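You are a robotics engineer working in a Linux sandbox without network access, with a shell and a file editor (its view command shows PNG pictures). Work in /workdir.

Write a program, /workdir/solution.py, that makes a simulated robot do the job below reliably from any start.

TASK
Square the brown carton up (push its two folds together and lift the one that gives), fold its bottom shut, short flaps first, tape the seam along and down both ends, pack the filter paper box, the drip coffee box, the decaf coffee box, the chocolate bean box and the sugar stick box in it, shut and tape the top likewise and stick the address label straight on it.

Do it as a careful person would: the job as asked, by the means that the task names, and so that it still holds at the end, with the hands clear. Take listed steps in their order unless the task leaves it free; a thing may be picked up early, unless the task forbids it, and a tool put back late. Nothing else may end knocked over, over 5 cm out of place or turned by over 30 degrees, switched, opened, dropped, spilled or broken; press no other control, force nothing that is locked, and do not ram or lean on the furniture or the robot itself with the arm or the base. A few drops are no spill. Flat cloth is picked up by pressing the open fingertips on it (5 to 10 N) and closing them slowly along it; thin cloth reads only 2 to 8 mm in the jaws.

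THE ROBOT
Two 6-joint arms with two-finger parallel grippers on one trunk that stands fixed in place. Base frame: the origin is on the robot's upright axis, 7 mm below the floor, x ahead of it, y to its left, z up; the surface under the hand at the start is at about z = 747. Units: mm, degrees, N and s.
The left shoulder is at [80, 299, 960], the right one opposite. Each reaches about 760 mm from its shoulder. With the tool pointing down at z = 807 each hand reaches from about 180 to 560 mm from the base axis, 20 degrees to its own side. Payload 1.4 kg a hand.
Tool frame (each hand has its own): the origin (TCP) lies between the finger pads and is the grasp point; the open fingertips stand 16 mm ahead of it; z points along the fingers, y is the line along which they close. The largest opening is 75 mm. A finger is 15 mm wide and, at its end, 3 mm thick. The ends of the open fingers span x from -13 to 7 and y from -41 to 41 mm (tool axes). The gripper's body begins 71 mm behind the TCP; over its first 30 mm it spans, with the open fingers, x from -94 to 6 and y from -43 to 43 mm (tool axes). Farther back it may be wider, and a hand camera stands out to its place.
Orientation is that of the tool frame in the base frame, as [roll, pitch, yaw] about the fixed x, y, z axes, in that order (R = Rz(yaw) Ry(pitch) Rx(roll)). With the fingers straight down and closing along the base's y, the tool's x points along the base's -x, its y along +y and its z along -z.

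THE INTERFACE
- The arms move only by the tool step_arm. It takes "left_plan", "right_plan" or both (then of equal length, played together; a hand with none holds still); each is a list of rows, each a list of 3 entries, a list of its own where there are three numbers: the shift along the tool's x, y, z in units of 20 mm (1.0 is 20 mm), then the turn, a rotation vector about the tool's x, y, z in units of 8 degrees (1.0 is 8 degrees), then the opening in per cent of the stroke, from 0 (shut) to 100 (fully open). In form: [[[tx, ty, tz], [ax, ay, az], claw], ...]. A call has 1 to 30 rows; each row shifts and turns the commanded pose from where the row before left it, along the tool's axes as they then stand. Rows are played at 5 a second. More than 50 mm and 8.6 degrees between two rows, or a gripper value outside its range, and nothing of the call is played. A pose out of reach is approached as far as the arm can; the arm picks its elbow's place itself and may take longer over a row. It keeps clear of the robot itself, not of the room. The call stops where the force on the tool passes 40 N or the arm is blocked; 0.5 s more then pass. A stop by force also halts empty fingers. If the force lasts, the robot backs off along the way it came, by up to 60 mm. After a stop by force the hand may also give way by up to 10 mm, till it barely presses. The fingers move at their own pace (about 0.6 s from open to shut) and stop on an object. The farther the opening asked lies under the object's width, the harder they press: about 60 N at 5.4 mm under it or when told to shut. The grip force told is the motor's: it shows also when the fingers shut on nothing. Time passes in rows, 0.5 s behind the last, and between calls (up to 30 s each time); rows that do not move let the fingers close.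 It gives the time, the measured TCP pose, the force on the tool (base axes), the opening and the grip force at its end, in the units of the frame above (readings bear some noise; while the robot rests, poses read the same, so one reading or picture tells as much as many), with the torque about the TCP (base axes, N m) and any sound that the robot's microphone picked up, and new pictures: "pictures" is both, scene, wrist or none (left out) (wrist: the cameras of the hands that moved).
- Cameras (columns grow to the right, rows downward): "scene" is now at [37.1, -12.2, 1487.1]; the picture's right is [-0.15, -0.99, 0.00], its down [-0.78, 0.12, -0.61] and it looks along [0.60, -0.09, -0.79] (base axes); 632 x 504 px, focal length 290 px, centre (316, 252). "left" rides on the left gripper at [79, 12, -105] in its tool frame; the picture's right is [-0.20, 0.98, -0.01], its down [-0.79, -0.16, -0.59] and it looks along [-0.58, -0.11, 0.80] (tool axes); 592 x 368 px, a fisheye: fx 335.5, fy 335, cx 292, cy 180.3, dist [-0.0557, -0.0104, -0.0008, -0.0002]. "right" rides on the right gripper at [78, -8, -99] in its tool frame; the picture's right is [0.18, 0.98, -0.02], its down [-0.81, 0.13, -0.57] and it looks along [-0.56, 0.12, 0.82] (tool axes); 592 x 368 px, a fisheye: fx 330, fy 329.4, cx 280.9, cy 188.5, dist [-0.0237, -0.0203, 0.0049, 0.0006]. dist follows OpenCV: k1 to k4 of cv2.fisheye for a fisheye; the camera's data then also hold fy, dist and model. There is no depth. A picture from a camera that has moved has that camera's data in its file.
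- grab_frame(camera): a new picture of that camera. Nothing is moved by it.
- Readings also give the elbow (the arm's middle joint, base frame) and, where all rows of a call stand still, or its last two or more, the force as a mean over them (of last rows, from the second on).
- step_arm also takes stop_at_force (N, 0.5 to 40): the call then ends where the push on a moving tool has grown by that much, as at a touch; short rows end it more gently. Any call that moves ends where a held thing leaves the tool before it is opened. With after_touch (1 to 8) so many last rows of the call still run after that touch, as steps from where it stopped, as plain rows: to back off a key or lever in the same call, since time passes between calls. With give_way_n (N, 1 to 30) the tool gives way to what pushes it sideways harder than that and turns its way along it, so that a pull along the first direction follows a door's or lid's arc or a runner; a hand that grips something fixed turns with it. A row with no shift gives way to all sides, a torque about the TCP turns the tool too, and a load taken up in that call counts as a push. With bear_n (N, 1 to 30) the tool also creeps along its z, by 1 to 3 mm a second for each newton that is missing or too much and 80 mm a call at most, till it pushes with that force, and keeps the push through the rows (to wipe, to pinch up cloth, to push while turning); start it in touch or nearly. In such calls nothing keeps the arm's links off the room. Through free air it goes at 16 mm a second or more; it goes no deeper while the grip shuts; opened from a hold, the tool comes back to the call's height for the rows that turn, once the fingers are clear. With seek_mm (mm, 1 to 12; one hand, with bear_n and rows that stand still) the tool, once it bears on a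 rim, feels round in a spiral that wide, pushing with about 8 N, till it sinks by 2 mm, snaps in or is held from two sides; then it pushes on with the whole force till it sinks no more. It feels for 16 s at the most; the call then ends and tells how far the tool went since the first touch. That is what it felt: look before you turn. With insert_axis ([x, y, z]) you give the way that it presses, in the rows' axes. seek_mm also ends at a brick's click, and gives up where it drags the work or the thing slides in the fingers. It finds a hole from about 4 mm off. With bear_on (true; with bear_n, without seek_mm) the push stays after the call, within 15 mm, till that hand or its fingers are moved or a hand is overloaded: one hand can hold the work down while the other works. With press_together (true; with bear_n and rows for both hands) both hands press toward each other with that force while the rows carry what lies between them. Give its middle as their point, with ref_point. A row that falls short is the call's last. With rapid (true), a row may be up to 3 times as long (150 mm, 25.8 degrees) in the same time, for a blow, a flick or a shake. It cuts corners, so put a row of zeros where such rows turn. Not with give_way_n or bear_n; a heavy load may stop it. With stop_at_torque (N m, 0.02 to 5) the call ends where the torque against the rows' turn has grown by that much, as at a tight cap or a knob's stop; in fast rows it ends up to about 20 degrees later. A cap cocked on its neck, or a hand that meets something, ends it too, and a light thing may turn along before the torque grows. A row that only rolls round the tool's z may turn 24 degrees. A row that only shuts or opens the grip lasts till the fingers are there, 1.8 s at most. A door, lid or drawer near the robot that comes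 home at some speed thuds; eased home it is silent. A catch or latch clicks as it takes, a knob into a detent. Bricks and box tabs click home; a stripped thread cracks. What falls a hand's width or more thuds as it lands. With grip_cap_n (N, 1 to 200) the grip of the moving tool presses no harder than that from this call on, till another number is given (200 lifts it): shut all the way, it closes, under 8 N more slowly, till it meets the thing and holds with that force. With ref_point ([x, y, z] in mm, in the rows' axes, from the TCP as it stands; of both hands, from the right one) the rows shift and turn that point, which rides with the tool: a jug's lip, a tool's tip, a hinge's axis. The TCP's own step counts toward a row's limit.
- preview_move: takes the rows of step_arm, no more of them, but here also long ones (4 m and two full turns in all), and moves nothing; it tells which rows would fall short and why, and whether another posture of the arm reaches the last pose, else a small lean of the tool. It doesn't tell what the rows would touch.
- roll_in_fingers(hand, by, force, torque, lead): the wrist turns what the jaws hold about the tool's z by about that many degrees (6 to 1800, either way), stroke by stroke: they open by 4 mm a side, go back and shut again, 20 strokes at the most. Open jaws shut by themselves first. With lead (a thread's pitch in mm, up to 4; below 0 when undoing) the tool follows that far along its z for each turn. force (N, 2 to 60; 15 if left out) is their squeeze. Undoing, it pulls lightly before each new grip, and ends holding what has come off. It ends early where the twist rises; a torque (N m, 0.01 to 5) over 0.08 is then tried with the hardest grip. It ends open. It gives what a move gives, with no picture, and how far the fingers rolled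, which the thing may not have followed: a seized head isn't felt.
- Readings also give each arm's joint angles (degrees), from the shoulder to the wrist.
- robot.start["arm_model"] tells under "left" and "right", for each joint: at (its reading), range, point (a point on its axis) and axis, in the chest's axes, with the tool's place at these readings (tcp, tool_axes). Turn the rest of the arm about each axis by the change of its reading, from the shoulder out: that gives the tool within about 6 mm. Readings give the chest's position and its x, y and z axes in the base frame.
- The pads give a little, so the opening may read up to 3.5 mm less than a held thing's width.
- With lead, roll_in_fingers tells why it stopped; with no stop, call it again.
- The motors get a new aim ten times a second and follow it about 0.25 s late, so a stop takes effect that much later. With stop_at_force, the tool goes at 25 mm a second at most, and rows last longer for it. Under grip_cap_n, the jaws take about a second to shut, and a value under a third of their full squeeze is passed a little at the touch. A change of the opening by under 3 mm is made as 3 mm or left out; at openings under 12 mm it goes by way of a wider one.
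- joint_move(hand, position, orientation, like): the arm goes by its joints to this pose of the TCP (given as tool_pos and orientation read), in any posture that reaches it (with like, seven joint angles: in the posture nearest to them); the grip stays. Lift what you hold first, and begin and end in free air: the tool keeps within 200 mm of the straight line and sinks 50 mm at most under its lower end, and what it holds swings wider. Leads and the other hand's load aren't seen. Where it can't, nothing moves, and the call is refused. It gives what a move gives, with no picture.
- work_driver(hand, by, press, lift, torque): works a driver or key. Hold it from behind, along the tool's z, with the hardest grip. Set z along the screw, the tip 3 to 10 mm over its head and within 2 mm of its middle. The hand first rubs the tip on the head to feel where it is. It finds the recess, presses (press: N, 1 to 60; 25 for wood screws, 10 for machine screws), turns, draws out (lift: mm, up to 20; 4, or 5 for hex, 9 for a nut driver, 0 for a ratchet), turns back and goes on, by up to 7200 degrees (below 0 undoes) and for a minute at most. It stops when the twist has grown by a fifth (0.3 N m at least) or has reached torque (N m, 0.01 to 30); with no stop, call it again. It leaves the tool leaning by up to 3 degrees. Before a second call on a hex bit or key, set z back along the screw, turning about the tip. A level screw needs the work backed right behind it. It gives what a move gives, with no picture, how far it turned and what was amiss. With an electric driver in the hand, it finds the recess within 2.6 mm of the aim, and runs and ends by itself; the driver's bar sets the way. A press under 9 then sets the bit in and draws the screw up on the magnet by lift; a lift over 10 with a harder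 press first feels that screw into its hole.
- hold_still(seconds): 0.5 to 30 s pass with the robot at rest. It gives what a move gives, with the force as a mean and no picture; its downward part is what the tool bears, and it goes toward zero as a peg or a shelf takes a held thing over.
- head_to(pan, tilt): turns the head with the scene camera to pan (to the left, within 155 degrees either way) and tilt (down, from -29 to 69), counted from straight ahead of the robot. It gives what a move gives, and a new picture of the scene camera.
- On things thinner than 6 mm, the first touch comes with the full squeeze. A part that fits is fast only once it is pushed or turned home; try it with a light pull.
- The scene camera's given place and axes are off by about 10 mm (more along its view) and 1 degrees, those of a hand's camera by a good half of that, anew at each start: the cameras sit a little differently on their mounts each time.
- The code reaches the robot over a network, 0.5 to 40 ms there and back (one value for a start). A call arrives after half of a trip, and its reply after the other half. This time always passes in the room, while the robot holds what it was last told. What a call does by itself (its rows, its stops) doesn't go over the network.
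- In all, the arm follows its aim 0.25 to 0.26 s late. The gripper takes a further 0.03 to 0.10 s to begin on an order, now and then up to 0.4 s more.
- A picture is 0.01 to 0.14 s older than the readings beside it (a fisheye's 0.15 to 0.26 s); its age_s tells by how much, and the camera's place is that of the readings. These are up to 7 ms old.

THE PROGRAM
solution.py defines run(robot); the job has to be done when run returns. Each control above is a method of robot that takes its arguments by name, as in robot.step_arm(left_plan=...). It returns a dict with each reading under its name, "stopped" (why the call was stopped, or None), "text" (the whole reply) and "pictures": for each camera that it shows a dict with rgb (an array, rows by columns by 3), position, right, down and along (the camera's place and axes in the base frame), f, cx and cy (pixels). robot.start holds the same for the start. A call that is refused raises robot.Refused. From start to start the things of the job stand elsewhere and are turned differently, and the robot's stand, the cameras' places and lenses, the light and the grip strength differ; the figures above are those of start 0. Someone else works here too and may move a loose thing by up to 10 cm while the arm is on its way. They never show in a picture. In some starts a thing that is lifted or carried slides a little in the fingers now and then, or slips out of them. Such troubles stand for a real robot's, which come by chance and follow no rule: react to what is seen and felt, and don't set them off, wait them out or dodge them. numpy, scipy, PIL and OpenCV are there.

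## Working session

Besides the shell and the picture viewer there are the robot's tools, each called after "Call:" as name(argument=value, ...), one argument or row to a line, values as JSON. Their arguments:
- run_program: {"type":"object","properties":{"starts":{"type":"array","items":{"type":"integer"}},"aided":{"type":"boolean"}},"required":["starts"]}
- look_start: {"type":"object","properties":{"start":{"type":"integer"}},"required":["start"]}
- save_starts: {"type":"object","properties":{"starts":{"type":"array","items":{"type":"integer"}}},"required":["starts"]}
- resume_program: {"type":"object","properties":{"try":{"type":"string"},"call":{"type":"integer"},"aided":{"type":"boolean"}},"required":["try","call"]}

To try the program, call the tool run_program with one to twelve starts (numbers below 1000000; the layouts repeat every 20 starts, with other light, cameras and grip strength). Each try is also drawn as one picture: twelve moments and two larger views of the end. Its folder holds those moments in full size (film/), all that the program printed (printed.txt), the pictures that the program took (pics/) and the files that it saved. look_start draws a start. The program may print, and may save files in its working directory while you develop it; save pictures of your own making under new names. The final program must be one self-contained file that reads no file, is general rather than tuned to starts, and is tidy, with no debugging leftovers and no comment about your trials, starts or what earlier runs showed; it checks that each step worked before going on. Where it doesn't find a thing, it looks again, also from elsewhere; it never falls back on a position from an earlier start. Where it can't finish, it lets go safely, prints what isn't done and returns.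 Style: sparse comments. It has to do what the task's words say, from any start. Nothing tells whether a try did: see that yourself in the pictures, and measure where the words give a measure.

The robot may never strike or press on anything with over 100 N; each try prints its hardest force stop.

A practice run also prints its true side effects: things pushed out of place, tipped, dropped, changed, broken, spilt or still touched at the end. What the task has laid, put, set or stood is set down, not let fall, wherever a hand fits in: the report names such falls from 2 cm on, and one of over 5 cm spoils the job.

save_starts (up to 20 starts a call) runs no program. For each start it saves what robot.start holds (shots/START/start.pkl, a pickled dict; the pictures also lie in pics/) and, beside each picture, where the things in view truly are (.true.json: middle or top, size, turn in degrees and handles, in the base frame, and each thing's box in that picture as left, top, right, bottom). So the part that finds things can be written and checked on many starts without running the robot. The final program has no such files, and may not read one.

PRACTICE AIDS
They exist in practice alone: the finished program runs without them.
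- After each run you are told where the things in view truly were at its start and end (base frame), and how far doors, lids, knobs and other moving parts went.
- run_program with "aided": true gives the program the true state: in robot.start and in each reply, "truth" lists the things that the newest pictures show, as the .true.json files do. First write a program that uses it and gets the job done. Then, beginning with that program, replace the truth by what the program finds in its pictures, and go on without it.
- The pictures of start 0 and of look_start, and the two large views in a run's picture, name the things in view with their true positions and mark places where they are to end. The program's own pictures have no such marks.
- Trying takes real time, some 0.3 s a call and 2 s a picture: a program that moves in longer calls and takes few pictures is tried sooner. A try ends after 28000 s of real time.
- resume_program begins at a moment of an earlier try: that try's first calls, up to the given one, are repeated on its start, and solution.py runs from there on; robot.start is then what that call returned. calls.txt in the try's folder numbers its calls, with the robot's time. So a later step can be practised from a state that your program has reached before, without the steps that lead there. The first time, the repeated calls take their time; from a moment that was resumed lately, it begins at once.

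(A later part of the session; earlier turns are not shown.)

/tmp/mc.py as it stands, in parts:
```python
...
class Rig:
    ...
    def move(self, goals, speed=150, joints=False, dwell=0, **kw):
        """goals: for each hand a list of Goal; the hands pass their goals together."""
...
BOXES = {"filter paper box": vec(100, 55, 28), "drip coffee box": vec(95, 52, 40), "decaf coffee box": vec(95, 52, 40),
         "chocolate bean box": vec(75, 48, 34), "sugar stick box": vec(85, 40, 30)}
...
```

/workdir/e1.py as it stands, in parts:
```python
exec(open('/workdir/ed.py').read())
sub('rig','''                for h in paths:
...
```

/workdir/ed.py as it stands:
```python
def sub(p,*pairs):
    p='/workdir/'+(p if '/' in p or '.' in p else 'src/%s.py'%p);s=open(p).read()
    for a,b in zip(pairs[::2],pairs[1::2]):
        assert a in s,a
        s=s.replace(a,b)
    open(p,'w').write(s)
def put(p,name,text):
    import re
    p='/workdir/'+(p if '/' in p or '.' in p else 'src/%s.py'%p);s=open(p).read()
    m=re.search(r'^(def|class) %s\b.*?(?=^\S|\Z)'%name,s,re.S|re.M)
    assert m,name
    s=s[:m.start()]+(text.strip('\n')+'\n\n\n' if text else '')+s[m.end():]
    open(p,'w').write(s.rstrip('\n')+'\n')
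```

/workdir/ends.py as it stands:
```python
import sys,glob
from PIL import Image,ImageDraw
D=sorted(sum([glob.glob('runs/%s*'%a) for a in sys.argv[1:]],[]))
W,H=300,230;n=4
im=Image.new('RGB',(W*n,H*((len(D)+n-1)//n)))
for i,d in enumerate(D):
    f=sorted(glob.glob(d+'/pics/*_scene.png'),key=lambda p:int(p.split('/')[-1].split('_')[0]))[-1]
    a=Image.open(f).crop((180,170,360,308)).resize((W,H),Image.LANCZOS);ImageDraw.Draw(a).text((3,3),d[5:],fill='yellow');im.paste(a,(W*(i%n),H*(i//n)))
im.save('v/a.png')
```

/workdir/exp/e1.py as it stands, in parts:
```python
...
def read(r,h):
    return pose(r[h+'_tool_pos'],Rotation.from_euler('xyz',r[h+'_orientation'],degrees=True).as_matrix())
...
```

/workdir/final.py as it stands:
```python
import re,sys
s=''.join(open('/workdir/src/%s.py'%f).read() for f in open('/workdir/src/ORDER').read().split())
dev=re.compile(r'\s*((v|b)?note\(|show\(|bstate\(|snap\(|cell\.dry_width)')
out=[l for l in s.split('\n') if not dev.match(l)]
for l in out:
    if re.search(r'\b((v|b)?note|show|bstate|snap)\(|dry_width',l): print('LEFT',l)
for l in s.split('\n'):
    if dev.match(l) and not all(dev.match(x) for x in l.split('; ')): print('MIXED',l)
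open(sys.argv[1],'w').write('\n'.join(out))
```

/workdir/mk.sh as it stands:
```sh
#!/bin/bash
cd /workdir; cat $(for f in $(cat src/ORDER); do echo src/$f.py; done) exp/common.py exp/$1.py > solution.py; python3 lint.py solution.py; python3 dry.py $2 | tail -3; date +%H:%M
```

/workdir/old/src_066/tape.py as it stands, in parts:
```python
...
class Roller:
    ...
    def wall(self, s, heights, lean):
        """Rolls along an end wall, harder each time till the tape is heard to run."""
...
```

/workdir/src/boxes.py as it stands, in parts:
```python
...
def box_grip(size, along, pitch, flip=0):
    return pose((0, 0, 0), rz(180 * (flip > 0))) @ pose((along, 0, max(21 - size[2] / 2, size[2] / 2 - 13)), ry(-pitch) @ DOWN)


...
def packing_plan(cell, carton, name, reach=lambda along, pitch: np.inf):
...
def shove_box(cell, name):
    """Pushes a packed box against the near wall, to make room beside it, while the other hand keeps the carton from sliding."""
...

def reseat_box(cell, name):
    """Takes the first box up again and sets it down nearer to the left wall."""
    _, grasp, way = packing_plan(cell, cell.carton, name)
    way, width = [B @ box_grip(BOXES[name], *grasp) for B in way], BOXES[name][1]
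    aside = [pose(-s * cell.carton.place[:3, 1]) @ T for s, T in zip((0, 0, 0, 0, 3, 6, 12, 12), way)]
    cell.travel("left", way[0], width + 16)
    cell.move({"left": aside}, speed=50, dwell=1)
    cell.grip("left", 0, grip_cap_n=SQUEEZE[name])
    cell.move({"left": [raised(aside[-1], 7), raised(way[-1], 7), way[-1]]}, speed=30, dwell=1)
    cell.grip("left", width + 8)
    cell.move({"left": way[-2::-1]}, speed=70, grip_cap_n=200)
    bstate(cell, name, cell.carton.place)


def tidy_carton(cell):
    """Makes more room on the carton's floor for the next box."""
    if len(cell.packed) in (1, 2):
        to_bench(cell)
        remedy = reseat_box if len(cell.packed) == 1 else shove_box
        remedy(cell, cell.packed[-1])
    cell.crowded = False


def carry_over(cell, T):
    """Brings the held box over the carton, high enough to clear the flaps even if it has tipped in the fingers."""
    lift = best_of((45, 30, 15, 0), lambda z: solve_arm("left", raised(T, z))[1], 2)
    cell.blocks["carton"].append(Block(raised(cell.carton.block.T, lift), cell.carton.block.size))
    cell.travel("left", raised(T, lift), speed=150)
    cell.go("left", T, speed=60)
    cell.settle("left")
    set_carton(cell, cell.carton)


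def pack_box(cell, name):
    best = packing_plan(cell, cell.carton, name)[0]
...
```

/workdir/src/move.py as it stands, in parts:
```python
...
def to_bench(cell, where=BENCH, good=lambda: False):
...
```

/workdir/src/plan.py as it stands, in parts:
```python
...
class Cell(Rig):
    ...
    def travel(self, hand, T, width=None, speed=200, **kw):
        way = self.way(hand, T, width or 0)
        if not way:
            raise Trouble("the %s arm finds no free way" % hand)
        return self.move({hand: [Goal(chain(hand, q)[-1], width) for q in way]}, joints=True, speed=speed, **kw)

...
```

```bash
cd /workdir && cat src/rig.py
```

```text
class Trouble(Exception):
    pass


def reading(reply, hand):
    R = Rotation.from_euler("xyz", reply[hand + "_orientation"], degrees=True).as_matrix()
    return FOOTING[hand] @ pose(reply[hand + "_tool_pos"], R)


def gap(A, B):
    return np.linalg.norm(B[:3, 3] - A[:3, 3]), np.linalg.norm(logr(A[:3, :3].T @ B[:3, :3]))


def nudge(a):
    return pose(a[:3], rotv(a[3:6]))


DOWN = axes((0, 0, -1), x=(-1, 0, 0))
STIFFNESS = np.radians([80.0, 80.0, 80.0, 10.0, 10.0, 10.0])
FRICTION = vec(0.33, 0.85, 0.6, 0.55, 0.55, 0.6)
SAG = vec(0, 0.1, 0.02, 0.35, 0.4, 0.3)
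BACKLASH = vec(0.17, 0.04, 0, 0.04, 0.07, 0.05)
STROKE = 75.0


def droop(hand, q):
    weight = vec(0, 0, -10)
    lever = chain(hand, q)[-1][:3, :3] @ vec(-0.035, 0, -0.1)
    return SAG * (jacobian(hand, q).T @ np.r_[weight, np.cross(lever, weight)])


class Arm:
    """One arm: its calibration, and what it was last told."""

    def __init__(self, hand, reply):
        self.hand = hand
        self.mount = inv(reading(reply, hand)) @ View(reply["pictures"][hand]).T
        self.sent = reading(reply, hand)
        self.q = solve_arm(hand, self.sent)[0]
        self.heading = np.zeros(6)
        self.trim = np.zeros(6)
        self.push = np.zeros(6)
        self.load = (0.0, np.zeros(3))
        self.width = min(STROKE, reply[hand + "_opening"])

    def true_pose(self, q):
        return chain(self.hand, q + ZERO[self.hand] + droop(self.hand, q) - BACKLASH * self.heading)[-1]

    @property
    def aim(self):
        return chain(self.hand, self.q + ZERO[self.hand] + droop(self.hand, self.q))[-1]

    def motor_angles(self, T):
        q, margin = solve_arm(self.hand, T)
        if margin < -3:
            raise Trouble("the %s hand cannot reach %s" % (self.hand, T[:3, 3].round()))
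        return q - ZERO[self.hand] - droop(self.hand, q)

    def strain(self, q, T, push):
        lift = self.load[0] * UP
        return jacobian(self.hand, q).T @ (push + np.r_[lift, np.cross(T[:3, :3] @ self.load[1] / 1000, lift)]) / STIFFNESS

    def strained(self, goal):
        q = solve_arm(self.hand, goal.T)[0]
        return q + self.strain(q, goal.T, goal.push) - ZERO[self.hand]

    def rows(self, T, width, push):
        """Rows toward true pose T, led so as to beat the joints' friction and to push as asked."""
        q = self.motor_angles(T)
        self.heading = np.clip(self.heading + 5 * (q - self.q), -1, 1)
        self.trim *= np.exp(-np.abs(q - self.q) / 3)
        self.q, self.width, self.push = q, width, push
        lead = (FRICTION + BACKLASH) * self.heading + self.trim + self.strain(q, T, push)
        q = np.clip(q + lead, LIMITS[:, 0] + 0.3, LIMITS[:, 1] - 0.3)
        q[2] = max(q[2], FORE_BEND + 8)
        return chain(self.hand, q)[-1]


class Rig:
    def __init__(self, robot):
        self.robot = robot
        self.last = robot.start
        self.arms = {h: Arm(h, robot.start) for h in HANDS}
        self.head, self.gaze = np.eye(4), None
        self.white = {}
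        self.heard = []

    def call(self, name, **kw):
        reply = getattr(self.robot, name)(**kw)
        for line in reply["text"].splitlines():
            if line.startswith("heard: "):
                self.heard += line[7:].split(", ")
        if "left_tool_pos" in reply:
            self.last = reply
        return reply

    def joints(self, hand):
        return solve_arm(hand, reading(self.last, hand))[0]

    def at(self, hand):
        return self.arms[hand].true_pose(self.joints(hand))

    def aim(self, hand):
        return self.arms[hand].aim

    def opening(self, hand):
        return self.last[hand + "_opening"]

    def play(self, paths, **kw):
        """paths: for each hand a list of (true pose, opening in mm, wrench), all of one length."""
        goals = {h: [(self.arms[h].rows(*step), step[1]) for step in path] for h, path in paths.items()}
        marks = {h: [(self.arms[h].sent, None)] for h in paths}
        for i in range(len(next(iter(paths.values())))):
            spans = [gap(marks[h][-1][0], goals[h][i][0]) for h in paths]
            n = max(1, math.ceil(max(max(d / 49, a / 8.4) for d, a in spans)))
            for h in paths:
                A, (B, width) = marks[h][-1][0], goals[h][i]
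                marks[h] += [(blend(A, B, (k + 1) / n), width) for k in range(n)]
        total = len(next(iter(marks.values()))) - 1
        size = math.ceil(total / math.ceil(total / 30))
        for first in range(0, total, size):
            plans = {}
            for h in paths:
                part = marks[h][first:first + size + 1]
                steps = [(inv(A) @ B, width) for (A, _), (B, width) in zip(part, part[1:])]
                plans[h + "_plan"] = [[(D[:3, 3] / 20).tolist(), (logr(D[:3, :3]) / 8).tolist(),
                                       float(np.clip(100 * width / STROKE, 0, 100))] for D, width in steps]
                self.arms[h].sent = part[-1][0]
            try:
                reply = self.call("step_arm", **plans, **kw)
            except self.robot.Refused as refusal:
                reply = {"stopped": str(refusal)}
            if reply["stopped"] or "out of reach" in reply["text"]:
                for h in HANDS if reply["stopped"] else paths:
                    self.arms[h].sent = reading(self.last, h)
                    self.resync(h)
                if reply["stopped"] or max(map(float, re.findall(r"short by ([\d.]+) mm", reply["text"])), default=99) > 10:
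                    for h in paths:
                        self.arms[h].q, self.arms[h].trim, self.arms[h].push = self.joints(h), np.zeros(6), np.zeros(6)
                    raise Trouble(reply["stopped"] or "an arm fell short of its goal")

    def resync(self, hand):
        """Makes the robot's commanded pose known again: it drifts over many rows, and a stop resets it for both arms."""
        now = reading(self.last, hand)
        try:
            self.call("joint_move", hand=hand, position=list(self.last[hand + "_tool_pos"]),
                      orientation=list(self.last[hand + "_orientation"]), like=list(self.last[hand + "_joint angles"]))
            self.arms[hand].sent = now
        except self.robot.Refused as refusal:
            print("The %s arm keeps its last aim: %s" % (hand, refusal))

    def leg(self, hand, A, B, speed, joints):
        d, a = gap(A, B)
        n = max(1, math.ceil(max(5 * d / speed, a / min(7.5, max(2.5, speed / 12)))))
        if not joints:
            return n, lambda s: blend(A, B, s)
        qa, qb = solve_arm(hand, A)[0], solve_arm(hand, B)[0]
        return math.ceil(1.1 * n), lambda s: chain(hand, qa + s * (qb - qa))[-1]

    def move(self, goals, speed=150, joints=False, dwell=0, **kw):
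        """goals: for each hand a list of Goal; the hands pass their goals together."""
        goals = {h: [g if isinstance(g, Goal) else Goal(g) for g in (G if isinstance(G, list) else [G])]
                 for h, G in goals.items()}
        now = {h: (self.aim(h), self.arms[h].width, self.arms[h].push) for h in goals}
        paths = {h: [] for h in goals}
        for i in range(max(map(len, goals.values()))):
            stage = {h: G[min(i, len(G) - 1)] for h, G in goals.items()}
            pace = min([g.speed for g in stage.values() if g.speed] or [speed])
            for h, g in stage.items():
                self.arms[h].motor_angles(g.T)
            legs = {h: self.leg(h, now[h][0], g.T, pace, joints) for h, g in stage.items()}
            n = max([k for k, _ in legs.values()]
                    + [math.ceil(np.linalg.norm((g.push - now[h][2])[:3]) / 4) for h, g in stage.items()])
            for h, g in stage.items():
                _, width, push = now[h]
                width = width if g.width is None else g.width
                paths[h] += [(legs[h][1](s), width, push + s * (g.push - push)) for s in np.arange(1, n + 1) / n]
                now[h] = (g.T, width, g.push)
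        for h, path in paths.items():
            path += path[-1:] * dwell
            for T, _, _ in path:
                if solve_arm(h, T)[1] < -3:
                    raise Trouble("the %s hand cannot pass %s" % (h, T[:3, 3].round()))
        return self.play(paths, **kw)

    def go(self, hand, T, width=None, push=None, **kw):
        return self.move({hand: Goal(T, width, push)}, **kw)

    def grip(self, hand, width, **kw):
        arm = self.arms[hand]
        return self.play({hand: [(arm.aim, width, arm.push)] * (8 if kw else 4)}, **kw)

    def settle(self, *hands, within=1.2, tries=3):
        for _ in range(tries):
            off = [h for h in hands if gap(self.at(h), self.aim(h))[0] > within]
            if not off:
                break
            for h in off:
                arm = self.arms[h]
                error = arm.q + BACKLASH * arm.heading - self.joints(h)
                far = np.abs(error) > 0.1
                flip = far & (np.sign(error) * arm.heading < 0.9)
                arm.trim = np.clip(np.where(flip, 0, arm.trim + 0.8 * error * far), -2, 2)
                arm.heading = np.where(far, np.sign(error), arm.heading)
            self.play({h: [(self.aim(h), self.arms[h].width, self.arms[h].push)] for h in off})

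    def look(self, camera="scene", gaze=(0, 56)):
        if camera == "scene" and gaze != self.gaze:
            self.call("head_to", pan=gaze[0], tilt=gaze[1])
            self.gaze = gaze
        view = View(self.call("grab_frame", camera=camera)["pictures"][camera])
        view.camera, view.white = camera, self.white.get(camera)
        if camera == "scene":
            view.given = view.T
            view.T = view.T @ self.head
        else:
            view.q, view.heading = self.joints(camera), self.arms[camera].heading.copy()
            view.T = self.at(camera) @ self.arms[camera].mount
        view.hands = {h: (solve_arm(h, self.at(h))[0], self.opening(h)) for h in HANDS}
        return view


class Goal:
    """A true tool pose, an opening, and a force (base axes) to exert at a point (tool axes)."""

    def __init__(self, T, width=None, push=None, speed=None, at=(0, 0, 14)):
        self.T, self.width, self.speed = T, width, speed
        self.push = np.zeros(6) if push is None else np.r_[push, np.cross(T[:3, :3] @ at / 1000, push)]
```

```bash
cd /workdir && python3 - <<'E'
exec(open('/workdir/ed.py').read())
sub('boxes','''def reseat_box(cell, name):
    """Takes the first box up again and sets it down nearer to the left wall."""
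    _, grasp, way = packing_plan(cell, cell.carton, name)
    way, width = [B @ box_grip(BOXES[name], *grasp) for B in way], BOXES[name][1]
''','''def reseat_box(cell, name, way):
    """Takes the first box up again and sets it down nearer to the left wall."""
    width = BOXES[name][1]
''')
sub('boxes','''    if len(cell.packed) in (1, 2):
        to_bench(cell)
        remedy = reseat_box if len(cell.packed) == 1 else shove_box
        remedy(cell, cell.packed[-1])
    cell.crowded = False
''','''    cell.crowded = False
    if cell.packed not in (list(BOXES)[:1], list(BOXES)[:2]):
        return
    to_bench(cell)
    name = cell.packed[-1]
    _, grasp, way = packing_plan(cell, cell.carton, name)
    way = [B @ box_grip(BOXES[name], *grasp) for B in way]
    if name == "filter paper box":
        return reseat_box(cell, name, way)
    cell.travel("left", way[0], 0)
    cell.move({"left": way[1:-3]}, speed=70)
    shove_box(cell, name)
    cell.move({"left": way[-4::-1]}, speed=70)
''')
E
grep -n "packed" src/*.py | grep -v "^src/boxes\|^src/main"; sed -n '/^def to_bench/,/^def [a-z_]*(/p' src/move.py; ./mk.sh xcrowd 819
```

```text
src/move.py:51:    before, force = cell.carton, 6 + len(cell.packed)
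src/move.py:52:    pull = 0.3 * len(cell.packed) * unit(after.place[:3, 3] - before.place[:3, 3] + UP / 1000)
src/plan.py:188:        self.packed, self.creased, self.taped = [], [False, False], [False, False]
src/see.py:507:    missing = [n for n in BOXES if n not in cell.packed][::-1]
src/see.py:525:    cell.packed += missing
def to_bench(cell, where=BENCH, good=lambda: False):
    bench, slack = spot(cell, *where), (9, 3, 15) if where == BENCH or cell.retrying else (15, 4, 15)
    for attempt in range(4):
        cell.rest()
        carton = see_carton(cell)
        if attempt == 3 or np.all(np.less((*gap(carton.place, bench), abs(carton.shear)), slack)) or good():
            return
        move_carton(cell, carton.at(bench))
STEP 8 END call 291
STEP 8 END call 291
dry ok
04:12
```

```bash
cd /workdir && python3 ends.py 105
```

```text
(no output)
```

View /workdir/v/a.png

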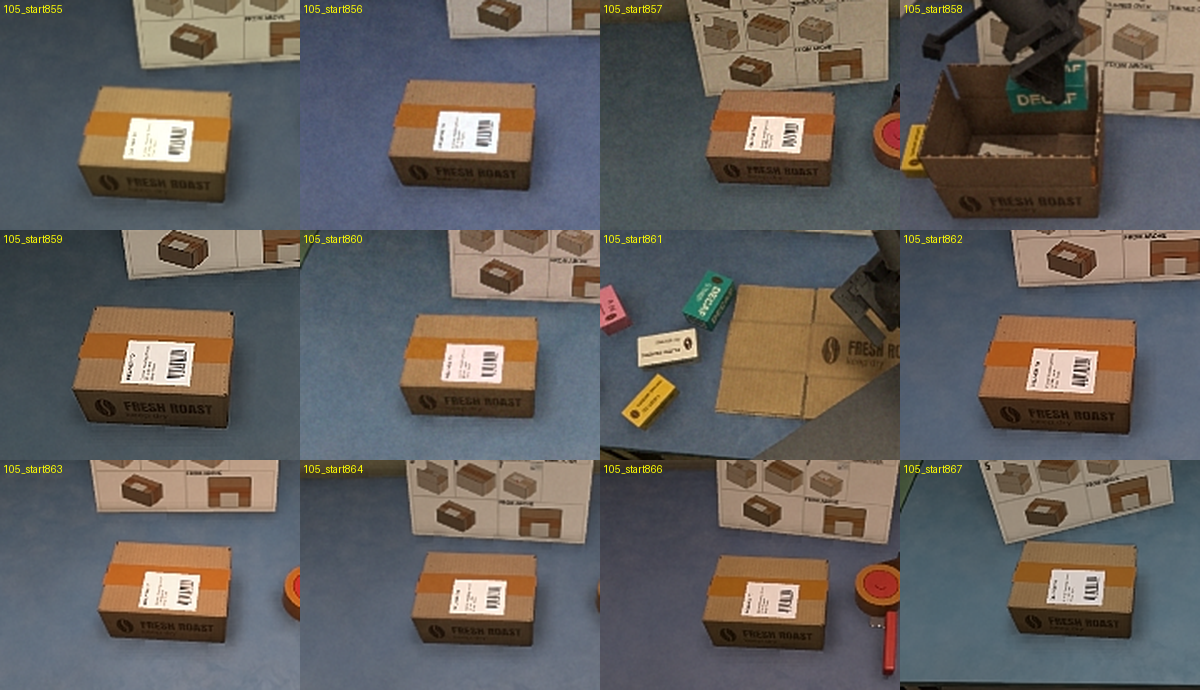

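Call:
run_program(
  starts=[819],
  aided=true,
)

```text
start 819: the program ran to its end; ended at 1265 s after 688 calls; force stops 0; side effects: none; picture: runs/108_start819/film.png
truly, at the start (base frame, mm): brown carton middle [453.0, 51.0, 752.0], turned -79.0 degrees; filter paper box middle [604.0, 338.0, 764.0], turned 106.0 degrees; brown carton inside top [409.0, 42.0, 828.0], turned -79.0 degrees; drip coffee box middle [490.0, 414.0, 770.0], turned -164.0 degrees; decaf coffee box middle [624.0, 152.0, 770.0], turned 144.0 degrees; chocolate bean box middle [452.0, 256.0, 767.0], turned 63.0 degrees; sugar stick box middle [346.0, 280.0, 765.0], turned 2.0 degrees; address label middle [488.0, -471.0, 825.0], turned -81.0 degrees; brown carton left bottom flap middle [363.0, 69.0, 758.0], turned to 0.0 degrees (shut 90.0, open 0.0); brown carton left wall middle [447.0, 85.0, 758.0], turned to 2.0 degrees (shut 90.0, open 0.0); brown carton front bottom flap middle [366.0, 34.0, 752.0], turned to 0.0 degrees (shut 90.0, open 0.0); label feeder middle [520.0, -465.0, 787.0], turned -81.0 degrees; brown carton left top flap middle [530.0, 101.0, 758.0], turned to 0.0 degrees (shut 90.0, open 0.0); red tape gun middle [504.0, -285.0, 779.0], turned 36.0 degrees; brown carton right bottom flap middle [404.0, -147.0, 754.0], turned to -0.0 degrees (shut 90.0, open 0.0); brown carton back bottom flap middle [394.0, -113.0, 761.0], turned to 0.0 degrees (shut 90.0, open 0.0)
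truly, at the end (base frame, mm): brown carton middle [539.0, 132.0, 802.0], turned -91.0 degrees; filter paper box middle [462.0, 194.0, 771.0], turned -91.0 degrees; brown carton inside top [462.0, 133.0, 758.0], turned -91.0 degrees; drip coffee box middle [412.0, 78.0, 777.0], turned 89.0 degrees; decaf coffee box middle [477.0, 77.0, 777.0], turned 88.0 degrees; chocolate bean box middle [461.0, 177.0, 802.0], turned -92.0 degrees; sugar stick box middle [471.0, 85.0, 812.0], turned -93.0 degrees; address label middle [488.0, -471.0, 825.0], turned -81.0 degrees; label feeder middle [520.0, -465.0, 787.0], turned -81.0 degrees; brown carton back top flap middle [386.0, 141.0, 891.0], turned to 1.2 degrees (shut 90.0, open 0.0); brown carton back wall middle [385.0, 141.0, 802.0], turned to 87.6 degrees (shut 90.0, open 0.0); brown carton left bottom flap middle [462.0, 210.0, 756.0], turned to 90.0 degrees (shut 90.0, open 0.0); red tape gun middle [502.0, -280.0, 779.0], turned 38.0 degrees
truly, parts that move: brown carton left bottom flap turns from 90 (shut) to 0 (open) degrees: 0 at the start, 0 to 164.3 on the way, 90 at the end; brown carton left wall turns from 90 (shut) to 0 (open) degrees: 2 at the start, 2 to 135 on the way, 92.4 at the end; brown carton front bottom flap turns from 90 (shut) to 0 (open) degrees: 0 at the start, -4.8 to 90.6 on the way, 90.3 at the end; brown carton left top flap turns from 90 (shut) to 0 (open) degrees: 0 at the start, 0 to 1.8 on the way, 1.4 at the end; brown carton right bottom flap turns from 90 (shut) to 0 (open) degrees: -0 at the start, -0 to 168.8 on the way, 90 at the end; brown carton back bottom flap turns from 90 (shut) to 0 (open) degrees: 0 at the start, -1.4 to 90.6 on the way, 90.3 at the end; brown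 carton back wall turns from 90 (shut) to 0 (open) degrees: 178 at the start, 45 to 178 on the way, 87.6 at the end; brown carton front top flap turns from 90 (shut) to 0 (open) degrees: 0 at the start, -0.4 to 1.8 on the way, -0.4 at the end
Trouble: stopped in row 6 (right hand): the held thing left the tool; the commanded pose is now the measured one.
Trouble: stopped in row 1 (left hand): the held thing left the tool; the commanded pose is now the measured one.
Trouble: the decaf coffee box does not go down into its place.
Trouble: stopped in row 6 (left hand): the held thing left the tool; the commanded pose is now the measured one.
```

```bash
cd /workdir && python3 final.py solution.py; python3 lint.py solution.py all; cp solution.py old/solution_109.py; rm -rf old/src_109; cp -r src old/src_109; wc solution.py
```

```text
unused ['run']
  2918  17429 134476 solution.py
```

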